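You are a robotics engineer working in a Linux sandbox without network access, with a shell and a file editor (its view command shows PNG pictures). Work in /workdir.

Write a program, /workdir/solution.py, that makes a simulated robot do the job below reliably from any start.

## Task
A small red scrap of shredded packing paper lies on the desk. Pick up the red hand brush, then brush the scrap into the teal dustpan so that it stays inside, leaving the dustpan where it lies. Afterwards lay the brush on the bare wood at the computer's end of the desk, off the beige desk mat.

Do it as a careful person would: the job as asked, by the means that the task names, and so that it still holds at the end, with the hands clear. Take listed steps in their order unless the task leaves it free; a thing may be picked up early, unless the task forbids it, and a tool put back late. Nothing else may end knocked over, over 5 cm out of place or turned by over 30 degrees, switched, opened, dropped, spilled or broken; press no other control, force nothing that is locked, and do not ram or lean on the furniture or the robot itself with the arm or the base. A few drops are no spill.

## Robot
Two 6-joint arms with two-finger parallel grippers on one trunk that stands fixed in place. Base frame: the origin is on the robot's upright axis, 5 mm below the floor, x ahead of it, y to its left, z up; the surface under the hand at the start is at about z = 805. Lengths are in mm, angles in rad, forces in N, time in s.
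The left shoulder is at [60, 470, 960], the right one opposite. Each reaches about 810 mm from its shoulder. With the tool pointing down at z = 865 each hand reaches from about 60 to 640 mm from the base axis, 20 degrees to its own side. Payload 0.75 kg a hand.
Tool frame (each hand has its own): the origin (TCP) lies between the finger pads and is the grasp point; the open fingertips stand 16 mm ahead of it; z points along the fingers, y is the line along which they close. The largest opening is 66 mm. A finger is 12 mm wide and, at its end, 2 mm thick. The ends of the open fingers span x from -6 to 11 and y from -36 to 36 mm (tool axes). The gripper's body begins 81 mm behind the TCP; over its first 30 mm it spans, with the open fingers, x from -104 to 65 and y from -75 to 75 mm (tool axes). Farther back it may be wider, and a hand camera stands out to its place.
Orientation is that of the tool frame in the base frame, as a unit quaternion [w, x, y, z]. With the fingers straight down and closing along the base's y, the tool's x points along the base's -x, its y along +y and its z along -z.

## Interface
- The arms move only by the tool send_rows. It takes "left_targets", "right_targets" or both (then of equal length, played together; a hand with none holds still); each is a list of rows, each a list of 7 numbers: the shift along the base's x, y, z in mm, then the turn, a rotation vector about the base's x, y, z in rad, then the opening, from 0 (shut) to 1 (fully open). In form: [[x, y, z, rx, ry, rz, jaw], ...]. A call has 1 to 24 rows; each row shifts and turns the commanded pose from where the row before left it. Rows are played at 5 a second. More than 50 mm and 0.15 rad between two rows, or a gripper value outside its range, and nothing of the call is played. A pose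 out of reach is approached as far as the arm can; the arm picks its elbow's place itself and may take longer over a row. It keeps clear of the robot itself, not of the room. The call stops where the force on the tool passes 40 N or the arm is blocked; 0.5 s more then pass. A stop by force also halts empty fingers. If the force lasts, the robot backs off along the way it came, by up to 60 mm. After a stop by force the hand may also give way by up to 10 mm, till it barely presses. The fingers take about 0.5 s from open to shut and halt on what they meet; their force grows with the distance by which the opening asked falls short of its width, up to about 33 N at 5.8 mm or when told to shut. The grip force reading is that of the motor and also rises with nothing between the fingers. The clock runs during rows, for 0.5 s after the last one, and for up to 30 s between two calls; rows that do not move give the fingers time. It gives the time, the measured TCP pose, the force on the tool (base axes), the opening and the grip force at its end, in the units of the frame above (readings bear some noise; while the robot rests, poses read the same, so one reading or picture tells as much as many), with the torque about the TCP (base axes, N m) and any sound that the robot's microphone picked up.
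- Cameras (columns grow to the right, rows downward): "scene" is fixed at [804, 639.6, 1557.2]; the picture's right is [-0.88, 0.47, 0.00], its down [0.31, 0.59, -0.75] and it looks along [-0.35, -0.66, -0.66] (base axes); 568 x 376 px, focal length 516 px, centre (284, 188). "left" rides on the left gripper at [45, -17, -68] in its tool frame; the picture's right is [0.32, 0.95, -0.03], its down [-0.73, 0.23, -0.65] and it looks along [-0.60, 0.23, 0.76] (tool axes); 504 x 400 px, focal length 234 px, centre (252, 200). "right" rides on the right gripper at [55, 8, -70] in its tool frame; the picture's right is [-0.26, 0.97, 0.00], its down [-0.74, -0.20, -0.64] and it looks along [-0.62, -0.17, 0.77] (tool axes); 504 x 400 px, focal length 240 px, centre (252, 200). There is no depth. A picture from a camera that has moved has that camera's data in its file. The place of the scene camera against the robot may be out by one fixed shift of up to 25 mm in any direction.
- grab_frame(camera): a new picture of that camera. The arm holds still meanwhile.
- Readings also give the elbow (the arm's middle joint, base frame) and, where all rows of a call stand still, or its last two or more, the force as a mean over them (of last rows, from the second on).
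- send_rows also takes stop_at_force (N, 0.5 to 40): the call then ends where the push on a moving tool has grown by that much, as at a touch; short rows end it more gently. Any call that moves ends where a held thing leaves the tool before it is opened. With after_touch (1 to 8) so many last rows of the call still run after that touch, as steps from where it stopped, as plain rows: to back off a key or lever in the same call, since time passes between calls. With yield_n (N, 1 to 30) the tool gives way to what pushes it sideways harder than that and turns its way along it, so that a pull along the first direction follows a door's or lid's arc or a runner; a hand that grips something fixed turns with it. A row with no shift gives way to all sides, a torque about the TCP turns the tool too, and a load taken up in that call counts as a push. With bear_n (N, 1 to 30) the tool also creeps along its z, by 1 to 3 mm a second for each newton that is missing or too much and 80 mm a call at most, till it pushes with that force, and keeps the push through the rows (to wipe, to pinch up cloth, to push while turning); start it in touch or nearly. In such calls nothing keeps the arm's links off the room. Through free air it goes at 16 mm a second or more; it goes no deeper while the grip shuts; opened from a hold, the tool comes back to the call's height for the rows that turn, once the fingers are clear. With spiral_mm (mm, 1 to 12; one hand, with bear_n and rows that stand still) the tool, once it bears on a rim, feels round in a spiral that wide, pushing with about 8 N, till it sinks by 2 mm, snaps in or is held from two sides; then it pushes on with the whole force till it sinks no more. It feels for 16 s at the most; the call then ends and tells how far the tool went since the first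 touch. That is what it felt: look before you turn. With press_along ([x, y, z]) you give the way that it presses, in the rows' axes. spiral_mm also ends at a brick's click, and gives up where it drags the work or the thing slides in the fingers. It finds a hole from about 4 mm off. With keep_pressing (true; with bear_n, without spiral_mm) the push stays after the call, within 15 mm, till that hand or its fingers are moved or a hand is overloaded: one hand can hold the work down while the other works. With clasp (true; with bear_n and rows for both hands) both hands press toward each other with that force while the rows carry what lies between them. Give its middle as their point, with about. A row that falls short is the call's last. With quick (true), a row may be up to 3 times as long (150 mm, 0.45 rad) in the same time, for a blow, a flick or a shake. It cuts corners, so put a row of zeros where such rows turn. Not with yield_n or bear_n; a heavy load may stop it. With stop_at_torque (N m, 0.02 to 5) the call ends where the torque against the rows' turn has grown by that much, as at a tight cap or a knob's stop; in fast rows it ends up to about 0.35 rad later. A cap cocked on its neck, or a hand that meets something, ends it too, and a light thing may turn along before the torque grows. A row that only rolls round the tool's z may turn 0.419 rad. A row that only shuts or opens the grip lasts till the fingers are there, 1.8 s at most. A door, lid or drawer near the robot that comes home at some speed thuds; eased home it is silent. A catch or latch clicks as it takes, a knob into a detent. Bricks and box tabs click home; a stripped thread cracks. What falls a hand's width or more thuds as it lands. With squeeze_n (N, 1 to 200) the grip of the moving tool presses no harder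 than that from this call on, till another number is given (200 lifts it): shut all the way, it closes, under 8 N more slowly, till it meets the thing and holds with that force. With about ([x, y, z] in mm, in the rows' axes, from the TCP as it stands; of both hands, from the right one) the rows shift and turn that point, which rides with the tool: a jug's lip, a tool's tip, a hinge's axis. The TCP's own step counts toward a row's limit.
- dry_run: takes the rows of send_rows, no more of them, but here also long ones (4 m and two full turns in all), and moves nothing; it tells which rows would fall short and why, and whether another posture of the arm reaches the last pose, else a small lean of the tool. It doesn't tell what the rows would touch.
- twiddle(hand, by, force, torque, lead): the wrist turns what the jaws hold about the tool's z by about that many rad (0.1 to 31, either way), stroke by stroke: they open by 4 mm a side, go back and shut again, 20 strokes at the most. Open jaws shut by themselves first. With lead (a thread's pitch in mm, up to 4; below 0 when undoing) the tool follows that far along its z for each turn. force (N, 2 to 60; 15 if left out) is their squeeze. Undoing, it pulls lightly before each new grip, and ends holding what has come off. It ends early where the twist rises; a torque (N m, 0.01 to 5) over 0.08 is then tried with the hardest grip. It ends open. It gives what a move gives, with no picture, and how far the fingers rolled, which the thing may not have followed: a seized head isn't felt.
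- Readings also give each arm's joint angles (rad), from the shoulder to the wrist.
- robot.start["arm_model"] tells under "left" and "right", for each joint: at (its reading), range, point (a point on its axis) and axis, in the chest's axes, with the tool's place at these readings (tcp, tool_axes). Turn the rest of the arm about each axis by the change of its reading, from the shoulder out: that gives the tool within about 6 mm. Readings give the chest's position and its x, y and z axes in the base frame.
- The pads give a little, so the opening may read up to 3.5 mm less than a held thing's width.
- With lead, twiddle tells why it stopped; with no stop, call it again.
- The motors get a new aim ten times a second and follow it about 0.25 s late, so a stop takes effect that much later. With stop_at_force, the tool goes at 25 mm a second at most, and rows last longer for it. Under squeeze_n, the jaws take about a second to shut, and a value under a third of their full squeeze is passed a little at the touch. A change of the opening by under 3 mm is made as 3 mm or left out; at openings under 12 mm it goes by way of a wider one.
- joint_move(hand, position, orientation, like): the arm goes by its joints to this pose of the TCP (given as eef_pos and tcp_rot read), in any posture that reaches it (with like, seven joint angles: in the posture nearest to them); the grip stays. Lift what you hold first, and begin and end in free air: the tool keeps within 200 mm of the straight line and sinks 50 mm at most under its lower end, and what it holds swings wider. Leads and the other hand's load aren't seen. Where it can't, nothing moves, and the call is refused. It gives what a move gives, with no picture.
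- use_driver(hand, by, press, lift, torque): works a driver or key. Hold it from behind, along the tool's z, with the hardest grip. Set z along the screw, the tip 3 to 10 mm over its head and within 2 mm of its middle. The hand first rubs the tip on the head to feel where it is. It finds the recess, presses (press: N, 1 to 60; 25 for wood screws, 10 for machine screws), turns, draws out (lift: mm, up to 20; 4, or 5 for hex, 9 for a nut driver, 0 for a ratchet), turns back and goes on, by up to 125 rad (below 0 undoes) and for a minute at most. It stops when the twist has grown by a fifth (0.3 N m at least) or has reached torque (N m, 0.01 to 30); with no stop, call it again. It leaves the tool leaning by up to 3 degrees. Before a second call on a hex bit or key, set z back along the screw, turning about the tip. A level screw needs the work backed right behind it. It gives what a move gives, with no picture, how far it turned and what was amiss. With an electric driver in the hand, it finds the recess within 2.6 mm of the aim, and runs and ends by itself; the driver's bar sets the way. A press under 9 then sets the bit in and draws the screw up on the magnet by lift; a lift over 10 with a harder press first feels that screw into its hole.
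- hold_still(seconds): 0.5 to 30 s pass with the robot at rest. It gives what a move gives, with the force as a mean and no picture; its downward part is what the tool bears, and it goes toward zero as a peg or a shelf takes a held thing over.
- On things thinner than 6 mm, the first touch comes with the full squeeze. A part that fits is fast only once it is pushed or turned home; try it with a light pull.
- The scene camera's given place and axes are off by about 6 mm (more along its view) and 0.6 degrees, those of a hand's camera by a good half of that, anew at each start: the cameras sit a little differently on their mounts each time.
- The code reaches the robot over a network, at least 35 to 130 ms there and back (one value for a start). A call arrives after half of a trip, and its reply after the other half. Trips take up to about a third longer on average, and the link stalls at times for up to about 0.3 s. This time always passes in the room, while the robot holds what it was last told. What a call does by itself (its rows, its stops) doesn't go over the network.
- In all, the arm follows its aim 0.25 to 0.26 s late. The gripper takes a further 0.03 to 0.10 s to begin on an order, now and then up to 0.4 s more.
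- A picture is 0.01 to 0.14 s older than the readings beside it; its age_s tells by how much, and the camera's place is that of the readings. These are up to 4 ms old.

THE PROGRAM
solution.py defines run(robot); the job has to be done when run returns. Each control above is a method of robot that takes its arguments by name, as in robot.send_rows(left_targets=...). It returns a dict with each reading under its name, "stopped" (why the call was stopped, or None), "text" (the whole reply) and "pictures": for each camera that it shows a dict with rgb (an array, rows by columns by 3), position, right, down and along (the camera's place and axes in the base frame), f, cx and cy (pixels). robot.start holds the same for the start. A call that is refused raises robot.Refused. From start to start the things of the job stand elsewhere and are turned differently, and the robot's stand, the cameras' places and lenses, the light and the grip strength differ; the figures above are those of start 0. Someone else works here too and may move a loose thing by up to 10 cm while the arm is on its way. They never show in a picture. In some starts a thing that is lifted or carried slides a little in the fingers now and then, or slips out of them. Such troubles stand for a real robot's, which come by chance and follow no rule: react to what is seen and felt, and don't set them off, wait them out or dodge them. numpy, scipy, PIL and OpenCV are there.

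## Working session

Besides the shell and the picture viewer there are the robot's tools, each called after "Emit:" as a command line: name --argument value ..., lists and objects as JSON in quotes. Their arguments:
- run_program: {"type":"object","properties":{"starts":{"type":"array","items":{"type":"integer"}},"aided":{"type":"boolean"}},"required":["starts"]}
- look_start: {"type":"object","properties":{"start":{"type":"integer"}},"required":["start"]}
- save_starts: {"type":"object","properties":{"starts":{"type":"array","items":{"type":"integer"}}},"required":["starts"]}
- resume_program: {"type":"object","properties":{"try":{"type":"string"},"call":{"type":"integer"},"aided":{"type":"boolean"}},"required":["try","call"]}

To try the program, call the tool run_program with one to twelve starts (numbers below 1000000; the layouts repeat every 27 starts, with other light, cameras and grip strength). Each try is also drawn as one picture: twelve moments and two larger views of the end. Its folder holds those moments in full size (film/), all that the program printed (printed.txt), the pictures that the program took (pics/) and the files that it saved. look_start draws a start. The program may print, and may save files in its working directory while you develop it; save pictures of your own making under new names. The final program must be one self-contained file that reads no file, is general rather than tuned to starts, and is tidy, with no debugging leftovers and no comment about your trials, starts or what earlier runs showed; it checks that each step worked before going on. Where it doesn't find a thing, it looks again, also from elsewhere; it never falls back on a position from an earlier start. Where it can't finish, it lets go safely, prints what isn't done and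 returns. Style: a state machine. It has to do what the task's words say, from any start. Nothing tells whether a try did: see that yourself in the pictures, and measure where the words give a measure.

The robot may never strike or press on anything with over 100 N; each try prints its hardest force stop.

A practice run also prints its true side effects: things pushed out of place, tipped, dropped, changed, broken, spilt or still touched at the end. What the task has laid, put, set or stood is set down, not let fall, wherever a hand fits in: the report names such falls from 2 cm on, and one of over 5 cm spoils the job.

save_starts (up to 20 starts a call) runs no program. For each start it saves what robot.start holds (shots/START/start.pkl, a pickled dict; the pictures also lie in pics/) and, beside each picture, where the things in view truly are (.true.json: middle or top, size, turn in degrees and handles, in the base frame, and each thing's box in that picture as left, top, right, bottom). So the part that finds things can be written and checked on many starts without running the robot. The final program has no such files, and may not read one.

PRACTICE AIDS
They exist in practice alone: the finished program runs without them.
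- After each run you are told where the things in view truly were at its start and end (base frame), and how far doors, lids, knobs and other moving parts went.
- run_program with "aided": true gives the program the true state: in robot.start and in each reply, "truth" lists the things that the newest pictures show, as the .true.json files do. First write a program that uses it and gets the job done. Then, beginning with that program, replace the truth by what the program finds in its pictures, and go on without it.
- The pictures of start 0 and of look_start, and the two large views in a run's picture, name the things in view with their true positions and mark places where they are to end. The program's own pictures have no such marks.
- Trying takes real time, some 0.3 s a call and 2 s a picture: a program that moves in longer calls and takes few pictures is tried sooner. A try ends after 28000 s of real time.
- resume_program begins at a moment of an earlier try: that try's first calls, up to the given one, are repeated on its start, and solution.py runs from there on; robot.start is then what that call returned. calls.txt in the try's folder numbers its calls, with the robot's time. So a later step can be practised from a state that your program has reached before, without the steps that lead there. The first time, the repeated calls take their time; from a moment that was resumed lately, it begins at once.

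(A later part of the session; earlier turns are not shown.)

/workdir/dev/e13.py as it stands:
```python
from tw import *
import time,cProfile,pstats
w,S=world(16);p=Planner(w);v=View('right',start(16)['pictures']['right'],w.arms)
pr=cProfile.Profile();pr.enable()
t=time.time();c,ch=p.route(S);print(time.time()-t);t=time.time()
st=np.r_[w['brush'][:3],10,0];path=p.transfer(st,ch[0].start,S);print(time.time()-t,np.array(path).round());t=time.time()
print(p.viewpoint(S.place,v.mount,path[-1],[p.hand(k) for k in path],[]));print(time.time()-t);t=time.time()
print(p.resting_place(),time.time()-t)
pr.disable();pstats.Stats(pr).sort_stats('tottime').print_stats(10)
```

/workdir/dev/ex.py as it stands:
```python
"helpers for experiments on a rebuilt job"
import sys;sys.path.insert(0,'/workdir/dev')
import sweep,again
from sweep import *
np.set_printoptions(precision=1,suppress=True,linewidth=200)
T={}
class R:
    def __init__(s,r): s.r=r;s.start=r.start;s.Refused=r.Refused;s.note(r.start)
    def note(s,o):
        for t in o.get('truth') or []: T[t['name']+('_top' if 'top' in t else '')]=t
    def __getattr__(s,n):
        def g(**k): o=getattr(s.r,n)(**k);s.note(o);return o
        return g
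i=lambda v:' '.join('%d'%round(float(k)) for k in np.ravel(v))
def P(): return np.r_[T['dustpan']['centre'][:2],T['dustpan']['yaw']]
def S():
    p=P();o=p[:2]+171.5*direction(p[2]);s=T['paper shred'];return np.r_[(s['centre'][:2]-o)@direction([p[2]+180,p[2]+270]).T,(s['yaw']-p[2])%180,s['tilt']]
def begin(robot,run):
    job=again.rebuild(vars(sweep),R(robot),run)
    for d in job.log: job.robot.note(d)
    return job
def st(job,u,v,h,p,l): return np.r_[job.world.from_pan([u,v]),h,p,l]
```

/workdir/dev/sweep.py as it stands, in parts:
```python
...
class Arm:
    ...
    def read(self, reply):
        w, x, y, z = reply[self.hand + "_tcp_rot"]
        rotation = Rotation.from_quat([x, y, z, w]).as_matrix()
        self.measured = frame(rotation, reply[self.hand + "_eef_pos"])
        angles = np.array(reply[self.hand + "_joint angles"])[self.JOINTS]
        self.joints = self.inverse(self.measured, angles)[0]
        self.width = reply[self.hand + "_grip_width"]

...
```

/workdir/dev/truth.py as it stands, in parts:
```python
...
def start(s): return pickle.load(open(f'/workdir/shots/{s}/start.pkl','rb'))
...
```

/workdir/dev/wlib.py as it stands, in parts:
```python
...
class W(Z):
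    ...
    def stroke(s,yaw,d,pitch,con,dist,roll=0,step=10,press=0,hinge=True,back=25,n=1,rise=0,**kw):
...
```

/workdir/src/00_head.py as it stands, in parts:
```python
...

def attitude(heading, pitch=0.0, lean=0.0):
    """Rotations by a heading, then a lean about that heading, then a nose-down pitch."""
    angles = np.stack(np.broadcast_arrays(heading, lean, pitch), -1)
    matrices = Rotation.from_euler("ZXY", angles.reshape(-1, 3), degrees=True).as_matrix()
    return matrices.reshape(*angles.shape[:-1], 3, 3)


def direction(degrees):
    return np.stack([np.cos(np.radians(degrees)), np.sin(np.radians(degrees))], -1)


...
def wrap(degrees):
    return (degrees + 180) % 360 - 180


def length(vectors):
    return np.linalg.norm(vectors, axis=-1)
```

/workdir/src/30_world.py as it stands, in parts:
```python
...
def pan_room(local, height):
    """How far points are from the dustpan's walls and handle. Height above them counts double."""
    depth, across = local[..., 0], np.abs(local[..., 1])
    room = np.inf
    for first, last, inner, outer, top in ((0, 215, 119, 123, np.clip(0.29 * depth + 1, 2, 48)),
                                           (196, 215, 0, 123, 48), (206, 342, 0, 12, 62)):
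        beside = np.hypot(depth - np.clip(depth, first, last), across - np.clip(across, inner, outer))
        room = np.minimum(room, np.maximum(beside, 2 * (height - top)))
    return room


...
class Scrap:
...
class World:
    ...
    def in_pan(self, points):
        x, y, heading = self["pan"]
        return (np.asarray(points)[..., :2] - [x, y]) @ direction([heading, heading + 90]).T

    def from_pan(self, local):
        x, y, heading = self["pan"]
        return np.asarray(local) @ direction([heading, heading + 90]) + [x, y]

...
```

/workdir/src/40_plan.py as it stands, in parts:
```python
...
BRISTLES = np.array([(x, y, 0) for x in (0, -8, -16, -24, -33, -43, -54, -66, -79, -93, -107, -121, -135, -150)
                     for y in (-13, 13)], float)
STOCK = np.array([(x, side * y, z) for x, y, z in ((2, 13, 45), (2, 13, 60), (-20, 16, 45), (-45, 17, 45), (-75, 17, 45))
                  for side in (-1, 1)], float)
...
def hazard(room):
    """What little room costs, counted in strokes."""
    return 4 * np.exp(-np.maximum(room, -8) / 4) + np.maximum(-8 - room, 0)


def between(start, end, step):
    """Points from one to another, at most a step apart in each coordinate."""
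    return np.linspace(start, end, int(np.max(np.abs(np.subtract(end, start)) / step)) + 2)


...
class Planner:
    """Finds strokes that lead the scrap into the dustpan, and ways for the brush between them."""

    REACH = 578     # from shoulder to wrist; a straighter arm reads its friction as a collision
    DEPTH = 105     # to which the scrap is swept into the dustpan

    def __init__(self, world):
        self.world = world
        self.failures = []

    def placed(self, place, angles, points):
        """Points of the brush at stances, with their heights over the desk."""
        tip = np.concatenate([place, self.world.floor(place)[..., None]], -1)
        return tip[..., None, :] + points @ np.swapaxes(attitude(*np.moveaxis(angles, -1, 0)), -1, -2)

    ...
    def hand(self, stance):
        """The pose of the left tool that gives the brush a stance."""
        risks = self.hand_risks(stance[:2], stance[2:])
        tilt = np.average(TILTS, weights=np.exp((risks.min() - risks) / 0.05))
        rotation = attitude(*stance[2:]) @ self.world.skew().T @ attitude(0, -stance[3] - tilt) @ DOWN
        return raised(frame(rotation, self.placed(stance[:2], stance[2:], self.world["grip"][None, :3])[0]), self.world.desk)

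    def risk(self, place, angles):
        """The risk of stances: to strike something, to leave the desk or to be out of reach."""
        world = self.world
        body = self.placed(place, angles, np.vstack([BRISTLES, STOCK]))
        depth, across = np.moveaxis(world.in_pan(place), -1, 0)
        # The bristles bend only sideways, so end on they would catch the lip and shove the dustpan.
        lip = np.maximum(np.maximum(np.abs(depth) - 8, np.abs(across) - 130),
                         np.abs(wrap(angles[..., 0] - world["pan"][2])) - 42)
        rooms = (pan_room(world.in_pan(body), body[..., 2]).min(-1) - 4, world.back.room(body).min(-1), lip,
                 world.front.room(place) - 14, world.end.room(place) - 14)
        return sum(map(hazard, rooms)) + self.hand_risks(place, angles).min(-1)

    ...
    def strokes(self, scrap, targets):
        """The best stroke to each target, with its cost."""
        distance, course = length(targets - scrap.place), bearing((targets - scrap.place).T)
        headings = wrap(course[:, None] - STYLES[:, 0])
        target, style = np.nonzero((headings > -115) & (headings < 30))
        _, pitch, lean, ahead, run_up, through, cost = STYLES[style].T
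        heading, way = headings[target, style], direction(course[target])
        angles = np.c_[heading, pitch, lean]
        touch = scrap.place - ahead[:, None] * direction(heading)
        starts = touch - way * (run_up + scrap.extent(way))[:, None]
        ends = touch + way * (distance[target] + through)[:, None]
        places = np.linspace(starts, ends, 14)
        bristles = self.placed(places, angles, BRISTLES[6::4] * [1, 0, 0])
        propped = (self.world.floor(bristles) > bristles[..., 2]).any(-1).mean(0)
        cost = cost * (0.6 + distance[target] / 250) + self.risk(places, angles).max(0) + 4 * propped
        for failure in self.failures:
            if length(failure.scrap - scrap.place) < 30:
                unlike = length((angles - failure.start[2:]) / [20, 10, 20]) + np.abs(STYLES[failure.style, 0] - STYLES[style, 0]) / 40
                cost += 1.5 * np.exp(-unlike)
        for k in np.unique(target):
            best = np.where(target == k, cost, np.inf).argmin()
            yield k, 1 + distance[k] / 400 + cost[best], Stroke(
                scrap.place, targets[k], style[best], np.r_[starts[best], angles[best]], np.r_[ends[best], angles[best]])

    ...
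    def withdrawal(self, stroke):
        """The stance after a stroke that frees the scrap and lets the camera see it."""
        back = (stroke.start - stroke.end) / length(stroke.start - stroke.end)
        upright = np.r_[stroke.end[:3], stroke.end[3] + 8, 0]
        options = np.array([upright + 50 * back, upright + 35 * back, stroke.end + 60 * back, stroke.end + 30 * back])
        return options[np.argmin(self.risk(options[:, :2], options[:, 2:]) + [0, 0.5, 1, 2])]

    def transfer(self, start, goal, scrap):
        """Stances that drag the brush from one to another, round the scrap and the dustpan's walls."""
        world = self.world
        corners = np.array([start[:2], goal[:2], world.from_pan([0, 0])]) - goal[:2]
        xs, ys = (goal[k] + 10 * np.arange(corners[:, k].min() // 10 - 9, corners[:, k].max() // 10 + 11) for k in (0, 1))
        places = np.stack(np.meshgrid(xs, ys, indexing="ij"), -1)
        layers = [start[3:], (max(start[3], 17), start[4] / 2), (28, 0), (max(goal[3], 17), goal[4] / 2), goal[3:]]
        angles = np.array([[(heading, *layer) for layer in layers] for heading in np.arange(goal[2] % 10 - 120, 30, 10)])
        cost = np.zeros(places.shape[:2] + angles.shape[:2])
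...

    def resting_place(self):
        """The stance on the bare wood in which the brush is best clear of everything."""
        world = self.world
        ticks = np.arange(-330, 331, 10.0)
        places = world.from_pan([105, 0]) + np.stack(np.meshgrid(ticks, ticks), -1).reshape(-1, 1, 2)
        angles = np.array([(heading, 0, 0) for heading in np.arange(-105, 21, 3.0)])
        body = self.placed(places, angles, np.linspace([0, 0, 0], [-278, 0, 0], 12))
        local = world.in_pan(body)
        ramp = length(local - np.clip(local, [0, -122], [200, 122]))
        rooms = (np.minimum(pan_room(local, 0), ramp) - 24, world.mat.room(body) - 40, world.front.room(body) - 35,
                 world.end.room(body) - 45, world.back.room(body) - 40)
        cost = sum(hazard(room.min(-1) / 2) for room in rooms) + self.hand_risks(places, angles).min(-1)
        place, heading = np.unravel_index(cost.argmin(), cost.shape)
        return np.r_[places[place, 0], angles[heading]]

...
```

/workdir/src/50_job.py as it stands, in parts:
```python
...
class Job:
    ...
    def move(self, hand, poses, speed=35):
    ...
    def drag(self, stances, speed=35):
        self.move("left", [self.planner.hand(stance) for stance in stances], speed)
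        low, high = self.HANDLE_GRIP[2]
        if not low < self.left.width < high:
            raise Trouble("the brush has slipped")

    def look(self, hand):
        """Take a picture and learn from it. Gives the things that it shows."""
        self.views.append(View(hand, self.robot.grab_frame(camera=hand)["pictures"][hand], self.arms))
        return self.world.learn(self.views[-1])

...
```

```bash
cd /workdir && python - <<'E'
p='src/00_head.py';s=open(p).read()
a=s.index('    angles = np.stack(np.broadcast_arrays(heading, lean');b=s.index('def direction')
s=s[:a]+'''    return spin(heading, 0, 1) @ spin(lean, 1, 2) @ spin(pitch, 2, 0)


'''+s[b:]
s=s.replace('def attitude(','''def spin(degrees, axis, toward):
    """Rotations that turn one axis toward another."""
    out = np.tile(np.eye(3), (*np.shape(degrees), 1, 1))
    cosine, sine = np.cos(np.radians(degrees)), np.sin(np.radians(degrees))
    out[..., axis, axis] = out[..., toward, toward] = cosine
    out[..., toward, axis], out[..., axis, toward] = sine, -sine
    return out


def attitude(''')
open(p,'w').write(s)

p='src/30_world.py';s=open(p).read()
s=s.replace('''    depth, across = local[..., 0], np.abs(local[..., 1])
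    room = np.inf
''','''    depth, across, height = (np.asarray(part, np.float32) for part in (local[..., 0], np.abs(local[..., 1]), height))
    room = np.inf
''').replace('''        beside = np.hypot(depth - np.clip(depth, first, last), across - np.clip(across, inner, outer))
''','''        beside = np.sqrt((depth - np.clip(depth, first, last)) ** 2 + (across - np.clip(across, inner, outer)) ** 2)
''').replace('''        return (np.asarray(points)[..., :2] - [x, y]) @ direction([heading, heading + 90]).T
''','''        (cosine, sine), ahead, left = direction(heading), points[..., 0] - x, points[..., 1] - y
        return np.stack([cosine * ahead + sine * left, cosine * left - sine * ahead], -1)
''')
open(p,'w').write(s)

p='src/40_plan.py';s=open(p).read()
s=s.replace('''for y in (-13, 13)], float)
STOCK''','''for y in (-13, 13)] + [(0, -4, 0), (0, 4, 0)], float)
STOCK''').replace("BRISTLES[6::4] * [1, 0, 0]","BRISTLES[6:28:4] * [1, 0, 0]")
a=s.index("    def transfer(self");b=s.index("    def resting_place")
s=s[:a]+'''    def drag_risk(self, place, angles, scrap):
        """The risk of stances on the way from one stroke to the next."""
        world = self.world
        heading, pitch, lean = np.moveaxis(angles, -1, 0)
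        bristles = self.placed(place, angles, BRISTLES)
        scrap_room = np.maximum(length(bristles[..., :2] - scrap.place) - 16, 3 * (bristles[..., 2] - 12)).min(-1)
        # Steep bristles hook behind the top of the dustpan's ramp, unless the brush leans toward the lip.
        depth, across = np.moveaxis(world.in_pan(place), -1, 0)
        outward = lean * np.sin(np.radians(world["pan"][2] - heading))
        hooks = (depth > 0) & (depth < 65) & (np.abs(across) < 122) & (pitch > 6) & (outward < 19)
        return (3 * self.risk(place, angles) + hazard(scrap_room / 2) + 3 * hooks + pitch / 200
                + np.maximum(5 - world.mat.room(place), 0) / 20)

    def transfer(self, start, goal, scrap):
        """Stances that drag the brush from one to another, round the scrap and the dustpan's walls."""
        world = self.world
        corners = np.array([start[:2], goal[:2], world.from_pan([0, 0])]) - goal[:2]
        xs, ys = (goal[k] + 10 * np.arange(corners[:, k].min() // 10 - 8, corners[:, k].max() // 10 + 10) for k in (0, 1))
        headings = np.arange(goal[2] % 10 - 120, 30, 10)
        places = np.stack(np.meshgrid(xs, ys, indexing="ij"), -1)
        outward = 28 * np.sign(np.sin(np.radians(world["pan"][2] - start[2])))
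        layers = [start[3:], goal[3:], (5, 0), (14, 0), (26, 0), (14, outward), (26, outward)]
        angles = np.array([[(heading, *layer) for layer in layers] for heading in headings])
        cost = np.stack([self.drag_risk(places[:, :, None], fan, scrap) for fan in angles], 2)
        node, last = ((*(np.abs(ticks - value).argmin() for ticks, value in zip((xs, ys, headings), stance)), layer)
                      for layer, stance in enumerate((start, goal)))
        steps = 0.25 * length((np.stack(np.indices((3, 3, 3)), -1) - 1) * [1, 1, 1.5])
        switch = 0.8
        to_go = np.full(cost.shape, np.inf)
        to_go[last] = 0
        while True:
            stepped = ndimage.grey_erosion(to_go, structure=-steps[..., None], mode="nearest")
            better = cost + np.minimum(stepped, to_go.min(-1, keepdims=True) + switch)
            if not (better < np.minimum(to_go, to_go[node])).any():
                break
            to_go = np.minimum(to_go, better)
        padded, path = np.pad(to_go, 1, constant_values=np.inf)[..., 1:], [start]
        while node != last:
            x, y, heading, layer = node
            around = padded[x:x + 3, y:y + 3, heading:heading + 3, layer] + steps
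            if around.min() < to_go[x, y, heading].min() + switch:
                node = (*np.add(node[:3], np.unravel_index(around.argmin(), around.shape)) - 1, layer)
            else:
                node = (x, y, heading, to_go[x, y, heading].argmin())
            path.append(np.r_[places[node[:2]], angles[node[2:]]])
        return [*ndimage.uniform_filter1d(np.array(path), 3, axis=0, mode="nearest")[1:-1], goal]

'''+s[b:]
s=s.replace('''                 world.front.room(place) - 14, world.end.room(place) - 14)
''','''                 world.front.room(place) - 14, world.end.room(place) - 14,
                 np.maximum(world.mat.room(body) + self.FREE_MAT, 2 * (body[..., 2] - 40)).min(-1))
''').replace('''    DEPTH = 105 ''','''    FREE_MAT = 105  # farther onto the mat stands the mouse
    DEPTH = 105 ''')
s=s.replace('''        upright = np.r_[stroke.end[:3], stroke.end[3] + 8, 0]
        options = np.array([upright + 50 * back, upright + 35 * back, stroke.end + 60 * back, stroke.end + 30 * back])
        return options[np.argmin(self.risk(options[:, :2], options[:, 2:]) + [0, 0.5, 1, 2])]
''','''        options = [(np.r_[stroke.end[:3], pitch, share * stroke.end[4]] + distance * back, share + (60 - distance) / 30)
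                   for distance in (30, 45, 60) for share in (-1.25, 0, 1) for pitch in (stroke.end[3], stroke.end[3] + 8)]
        return min(options, key=lambda option: option[1] + self.risk(option[0][:2], option[0][2:]))[0]
''')
open(p,'w').write(s)
p='src/50_job.py';s=open(p).read()
s=s.replace('''        self.move("left", [self.planner.hand(stance) for stance in stances], speed)
''','''        legs = [between(start, end, [60, 60, 12, 12, 12])[1:] for start, end in zip([self.stance(), *stances], stances)]
        self.move("left", [self.planner.hand(stance) for stance in np.vstack(legs)], speed)
''')
open(p,'w').write(s)
E
python dev/build.py; (cd dev; python e13.py | cut -c1-150 | head -36)
cat > solution.py <<'E'
import sys;sys.path.insert(0,'/workdir/dev')
from ex import *
def run(robot):
    j=begin(robot,'023_start8');rng=np.random.default_rng(1);out=[];w=j.world
    def go(g): j.drag(j.planner.transfer(j.stance(),g,Scrap(w.from_pan(S()[:2]),np.zeros(2)))[::-2][::-1])
    def at(s,h,a,du,p,l): return st(j,*(s[:2]-a*direction(h)+[du,0]),w['pan'][2]+h,p,l)
    def back():
        s=S()
        if s[0]>-14:
            go(at(s,-80,-22,32,6,22));e=np.array([-26,s[1]+np.clip(-50-s[1],-14,14)])
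            j.drag([at(e,-85,-22,0,6,22)],18);j.drag([at(e,-85,-22,28,6,0)])
    trials=[(p,a,l,sp) for p,a in((3,-18),(3,-34),(8,-12),(8,-20),(8,-30),(14,-10),(14,-20),(20,-8),(20,-16)) for l,sp in((20,18),(20,45),(8,18),(32,18))]
    for k in rng.permutation(len(trials)):
        p,a,l,sp=trials[k];h=-85;s=S();P0=P()
        if abs(s[1])>95 or s[0]>45 or s[0]<-100: print('lost',s);break
        go(at(s,h,a,-36,4,0));j.drag([at(s,h,a,-36,-1,0)]);j.drag([at(s,h,a,-36,p,-l)]);s0=S()
        j.move('left',[j.planner.hand(at(s,h,a,22+(p>10)*12-s[0],p,-l))],sp);s1=S()
        if s1[0]<5: j.drag([at(s,h,a,48-s[0],p,-l)],sp)
        s2=S()
        if s2[0]>=5: j.drag([at(s,h,a,s2[0]-40-s[0],p,0)])
        out.append(((p,a,l,sp),len(out),'OK  ' if s2[0]>5 else 'FAIL',i(s0),'|',i(s1),'|',i(s2[:1]),'pan',i(wrap(P()-P0))))
        open('res.txt','w').write('\n'.join(' '.join(map(str,o)) for o in sorted(out)))
        for _ in range(2): back()
        if length(P()-P0)>2: j.look('right')
E
```

```text
2.481818914413452
1.1161458492279053 [[407.   6. -89.  10.   0.]
 [407.  16. -82.  10.   0.]
 [403.  26. -72.  10.   0.]
 [397.  36. -62.  10.   0.]
 [387.  46. -52.  10.   0.]
 [377.  56. -42.  10.   0.]
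 [367.  66. -32.  10.   0.]
 [357.  76. -26.  10.   0.]
 [347.  83. -22.  10.   0.]
 [337.  86. -22.  10.   0.]
 [330.  86. -22.  11.   0.]
 [323.  83. -22.  11.   0.]
 [317.  76. -22.  12.   0.]
 [307.  66. -22.  12.   0.]
 [300.  56. -22.  12.   0.]
 [297.  46. -22.  12.   0.]
 [300.  36. -19.  12.   0.]
 [307.  26. -12.  12.   0.]]
[[   0.2    1.    -0.2  413.4]
 [   0.8   -0.1    0.5 -123.8]
 [   0.5   -0.3   -0.8 1033.1]
 [   0.     0.     0.     1. ]]
0.18053936958312988
[619.5 -18.   -3.    0.    0. ] 0.5098497867584229
         181257 function calls (181114 primitive calls) in 4.287 seconds

   Ordered by: internal time
   List reduced from 265 to 10 due to restriction <10>

   ncalls  tottime  percall  cumtime  percall filename:lineno(function)
     1623    1.011    0.001    1.011    0.001 {method 'reduce' of 'numpy.ufunc' objects}
      288    0.486    0.002    0.587    0.002 /workdir/dev/sweep.py:666(placed)
      153    0.394    0.003    0.540    0.004 /workdir/dev/sweep.py:345(pan_room)
      607    0.375    0.001    0.529    0.001 /workdir/dev/sweep.py:428(in_pan)
      102    0.296    0.003    1.017    0.010 /workdir/dev/sweep.py:671(hand_risks)
```

Emit:
resume_program --try "023_start8" --call 30 --aided true

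```text
start 8: the program crashed; ended at 121 s after 35 calls; force stops 0; side effects: hand brush is still touched; picture: runs/026_start8/film.png
truly, at the start (base frame, mm): hand brush middle [465.0, 195.0, 848.0], turned -87.0 degrees; paper shred middle [413.0, -109.0, 807.0], turned -151.0 degrees; dustpan top [602.0, -123.0, 811.0], turned 173.0 degrees; standing desk right end top [566.0, -61.0, 806.0], turned -87.0 degrees; desk sitting height button middle [304.0, -176.0, 743.0], slid to -0.0 (shut 0.0, open 2.0); desk standing height button middle [305.0, -205.0, 743.0], slid to -0.0 (shut 0.0, open 2.0); desk down button middle [303.0, -147.0, 743.0], slid to -0.0 (shut 0.0, open 2.0); desk up button middle [302.0, -118.0, 743.0], slid to -0.0 (shut 0.0, open 2.0); mouse middle [611.0, 323.0, 829.0], turned -99.0 degrees; computer glass door middle [579.0, -450.0, 931.0], turned to 0.0 degrees (shut 0.0, open 100.0); dustpan middle [639.0, -128.0, 837.0], turned 173.0 degrees
truly, at the end (base frame, mm): hand brush middle [433.0, -60.0, 870.0], turned -100.0 degrees; dustpan top [601.0, -123.0, 811.0], turned 173.0 degrees; standing desk right end top [566.0, -61.0, 806.0], turned -87.0 degrees; dustpan middle [639.0, -128.0, 838.0], turned 173.0 degrees; mouse middle [611.0, 323.0, 829.0], turned -99.0 degrees; computer glass door middle [579.0, -450.0, 931.0], turned to 0.0 degrees (shut 0.0, open 100.0); desk keyboard second control key middle [594.0, 469.0, 836.0], slid to -0.0 (shut 0.0, open 4.0)
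truly, parts that move: desk sitting height button slides from 0 (shut) to 2 (open) mm: -0 at the start, -0 to -0 on the way, -0 at the end; desk standing height button slides from 0 (shut) to 2 (open) mm: -0 at the start, -0 to -0 on the way, -0 at the end; desk down button slides from 0 (shut) to 2 (open) mm: -0 at the start, -0 to -0 on the way, -0 at the end; desk up button slides from 0 (shut) to 2 (open) mm: -0 at the start, -0 to -0 on the way, -0 at the end; computer glass door turns from 0 (shut) to 100 (open) degrees: 0 at the start, 0 to 0 on the way, 0 at the end; desk keyboard second control key slides from 0 (shut) to 4 (open) mm: -0 at the start, -0 to -0 on the way, -0 at the end; desk keyboard menu key slides from 0 (shut) to 4 (open) mm: -0 at the start, -0 to -0 on the way, -0 at the end; desk keyboard second shift key slides from 0 (shut) to 4 (open) mm: -0 at the start, -0 to -0 on the way, -0 at the end
Traceback (most recent call last):
  File "solution.py", line 17, in run
    j.move('left',[j.planner.hand(at(s,h,a,22+(p>10)*12-s[0],p,-l))],sp);s1=S()
    ~~~~~~^^^^^^^^^^^^^^^^^^^^^^^^^^^^^^^^^^^^^^^^^^^^^^^^^^^^^^^^^^^^^^
  File "/workdir/dev/sweep.py", line 903, in move
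    raise Trouble(f"a pose is out of the {hand} arm's reach")
sweep.Trouble: a pose is out of the left arm's reach
```

```bash
cd /workdir; cat runs/026_start8/res.txt
```

```text
(3, -34, 8, 18) 0 OK   -55 -9 36 0 | 25 -15 76 10 | 25 pan 0 0 0
(3, -34, 32, 18) 3 OK   -46 -50 131 0 | 31 -51 95 10 | 31 pan 0 0 0
(3, -18, 20, 18) 1 OK   -41 -24 137 0 | 23 -27 95 10 | 23 pan 0 0 0
(8, -12, 20, 45) 2 OK   -44 -37 142 0 | 16 -35 101 10 | 16 pan 0 0 0
```

```bash
cd /workdir && ls && wc -l src/*.py && cat src/00_head.py src/10_arm.py
```

```text
dev
pics
runs
shots
solution.py
src
start0
   88 src/00_head.py
   89 src/10_arm.py
  159 src/20_view.py
  268 src/30_world.py
  266 src/40_plan.py
  221 src/50_job.py
 1091 total
"""Brush a scrap of paper into a dustpan, then lay the brush on the bare wood.

The left hand works the brush and the right hand carries the camera that watches it.
Held by the end of its handle, the brush hinges between the finger pads, so its front
bristles stay on the desk under their own weight. Every picture of the dustpan and the
brush also refines the calibration of the arms and cameras. Lengths are in mm; angles
are in rad, except for those of the brush and of the plans, which are in degrees.
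"""
import heapq
from dataclasses import dataclass

import cv2
import numpy as np
from scipy import ndimage
from scipy.spatial.transform import Rotation


class Trouble(Exception):
    """A step did not work."""


# ---------------------------------------------------------------- geometry

DOWN = np.diag([-1.0, 1.0, -1.0])


def frame(rotation, position):
    out = np.tile(np.eye(4), (*np.shape(rotation)[:-2], 1, 1))
    out[..., :3, :3], out[..., :3, 3] = rotation, position
    return out


def nudge(step):
    """The frame of a shift and a rotation vector."""
    return frame(cv2.Rodrigues(np.array(step[3:], float))[0], step[:3])


def turn_of(rotation):
    return Rotation.from_matrix(rotation).as_rotvec()


def difference(goal, start):
    """The shift and turn, in base axes, that lead from one frame to another."""
    return np.r_[goal[:3, 3] - start[:3, 3], turn_of(goal[:3, :3] @ start[:3, :3].T)]


def advance(start, step):
    return frame(nudge(step)[:3, :3] @ start[:3, :3], start[:3, 3] + step[:3])


def raised(pose, height):
    return frame(pose[:3, :3], pose[:3, 3] + [0, 0, height])


def apply(pose, points):
    return np.asarray(points) @ np.swapaxes(pose[..., :3, :3], -1, -2) + (pose[:3, 3] if pose.ndim == 2 else pose[:, None, :3, 3])


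def spin(degrees, axis, toward):
    """Rotations that turn one axis toward another."""
    out = np.tile(np.eye(3), (*np.shape(degrees), 1, 1))
    cosine, sine = np.cos(np.radians(degrees)), np.sin(np.radians(degrees))
    out[..., axis, axis] = out[..., toward, toward] = cosine
    out[..., toward, axis], out[..., axis, toward] = sine, -sine
    return out


def attitude(heading, pitch=0.0, lean=0.0):
    """Rotations by a heading, then a lean about that heading, then a nose-down pitch."""
    return spin(heading, 0, 1) @ spin(lean, 1, 2) @ spin(pitch, 2, 0)


def direction(degrees):
    return np.stack([np.cos(np.radians(degrees)), np.sin(np.radians(degrees))], -1)


def bearing(vector):
    return np.degrees(np.arctan2(vector[1], vector[0]))


def wrap(degrees):
    return (degrees + 180) % 360 - 180


def length(vectors):
    return np.linalg.norm(vectors, axis=-1)


# ---------------------------------------------------------------- arms

class Arm:
    """One arm's kinematics and its motion, with an allowance for the joints' friction."""

    JOINTS = [0, 1, 3, 4, 5, 6]
    PLAY = np.array([0.003, 0.021, 0.009, 0.006, 0.007, 0.003])
    WRIST = 200.0

    def __init__(self, robot, hand):
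        self.robot, self.hand = robot, hand
        model = robot.start["arm_model"][hand]
        chest = np.array(robot.start["chest position"])
        self.zero = np.array(model["at"])[self.JOINTS]
        self.limits = np.array(model["range"])[self.JOINTS]
        self.points = np.array(model["point"])[self.JOINTS] + chest
        axes = np.array(model["axis"])[self.JOINTS]
        self.axes = axes / length(axes)[:, None]
        tool_axes = Rotation.from_matrix(np.array(model["tool_axes"]).T).as_matrix()
        self.tool = frame(tool_axes, model["tcp"] + chest)
        self.shoulder = self.points[1]
        self.bias = np.zeros(6)
        self.trend = np.zeros(6)
        self.jaw = 1.0
        self.read(robot.start)
        self.command = self.measured
        self.aim = self.joints

    def read(self, reply):
        w, x, y, z = reply[self.hand + "_tcp_rot"]
        rotation = Rotation.from_quat([x, y, z, w]).as_matrix()
        self.measured = frame(rotation, reply[self.hand + "_eef_pos"])
        angles = np.array(reply[self.hand + "_joint angles"])[self.JOINTS]
        self.joints = self.inverse(self.measured, angles)[0]
        self.width = reply[self.hand + "_grip_width"]

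    def links(self, joints):
        poses = [np.eye(4)]
        for axis, point, angle in zip(self.axes, self.points, joints - self.zero):
            rotation = cv2.Rodrigues(axis * angle)[0]
            poses.append(poses[-1] @ frame(rotation, point - rotation @ point))
        return poses

    def forward(self, joints):
        return self.links(joints)[-1] @ self.tool

    def inverse(self, goal, joints):
        """The joint angles near the given ones that reach a pose, and the remaining error."""
        weight = np.repeat([1.0, self.WRIST], 3)
        for _ in range(60):
            links = self.links(joints)
            pose = links[-1] @ self.tool
            error = difference(goal, pose) * weight
            if length(error) < 0.01:
                break
            axes = np.array([link[:3, :3] @ axis for link, axis in zip(links, self.axes)])
            points = np.array([apply(link, point) for link, point in zip(links, self.points)])
            slope = np.hstack([np.cross(axes, pose[:3, 3] - points), axes]) * weight
            step = np.linalg.solve(slope @ slope.T + 4 * np.eye(6), slope @ error)
            joints = np.clip(joints + step / max(1, np.abs(step).max() / 0.3), *self.limits.T)
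        return joints, length(error)

    def send(self, rows, **options):
        for first in range(0, len(rows), 24):
            batch = [[*map(float, row), self.jaw] for row in rows[first:first + 24]]
            reply = self.robot.send_rows(**{self.hand + "_targets": batch}, **options)
            self.read(reply)
            if reply["stopped"]:
                self.command, self.aim = self.measured, self.joints
                raise Trouble(reply["stopped"])

    def follow(self, path, **options):
        """Run through joint angles, and learn from where the joints come to rest."""
        rows = []
        for joints in path:
            self.trend = np.clip(self.trend + (joints - self.aim) / 0.001, -1, 1)
            command = self.forward(joints + self.bias + self.PLAY * self.trend)
            step = difference(command, self.command)
            parts = int(max(length(step[:3]) / 49, length(step[3:]) / 0.149)) + 1
            rows += [step / parts] * parts
            self.command, self.aim = command, joints
        self.send(rows, **options)
        self.bias -= 0.5 * np.clip(self.joints - self.aim, -0.04, 0.04)

    def set_jaw(self, opening):
        self.jaw = float(opening)
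        self.send(np.zeros((3, 6)))
```

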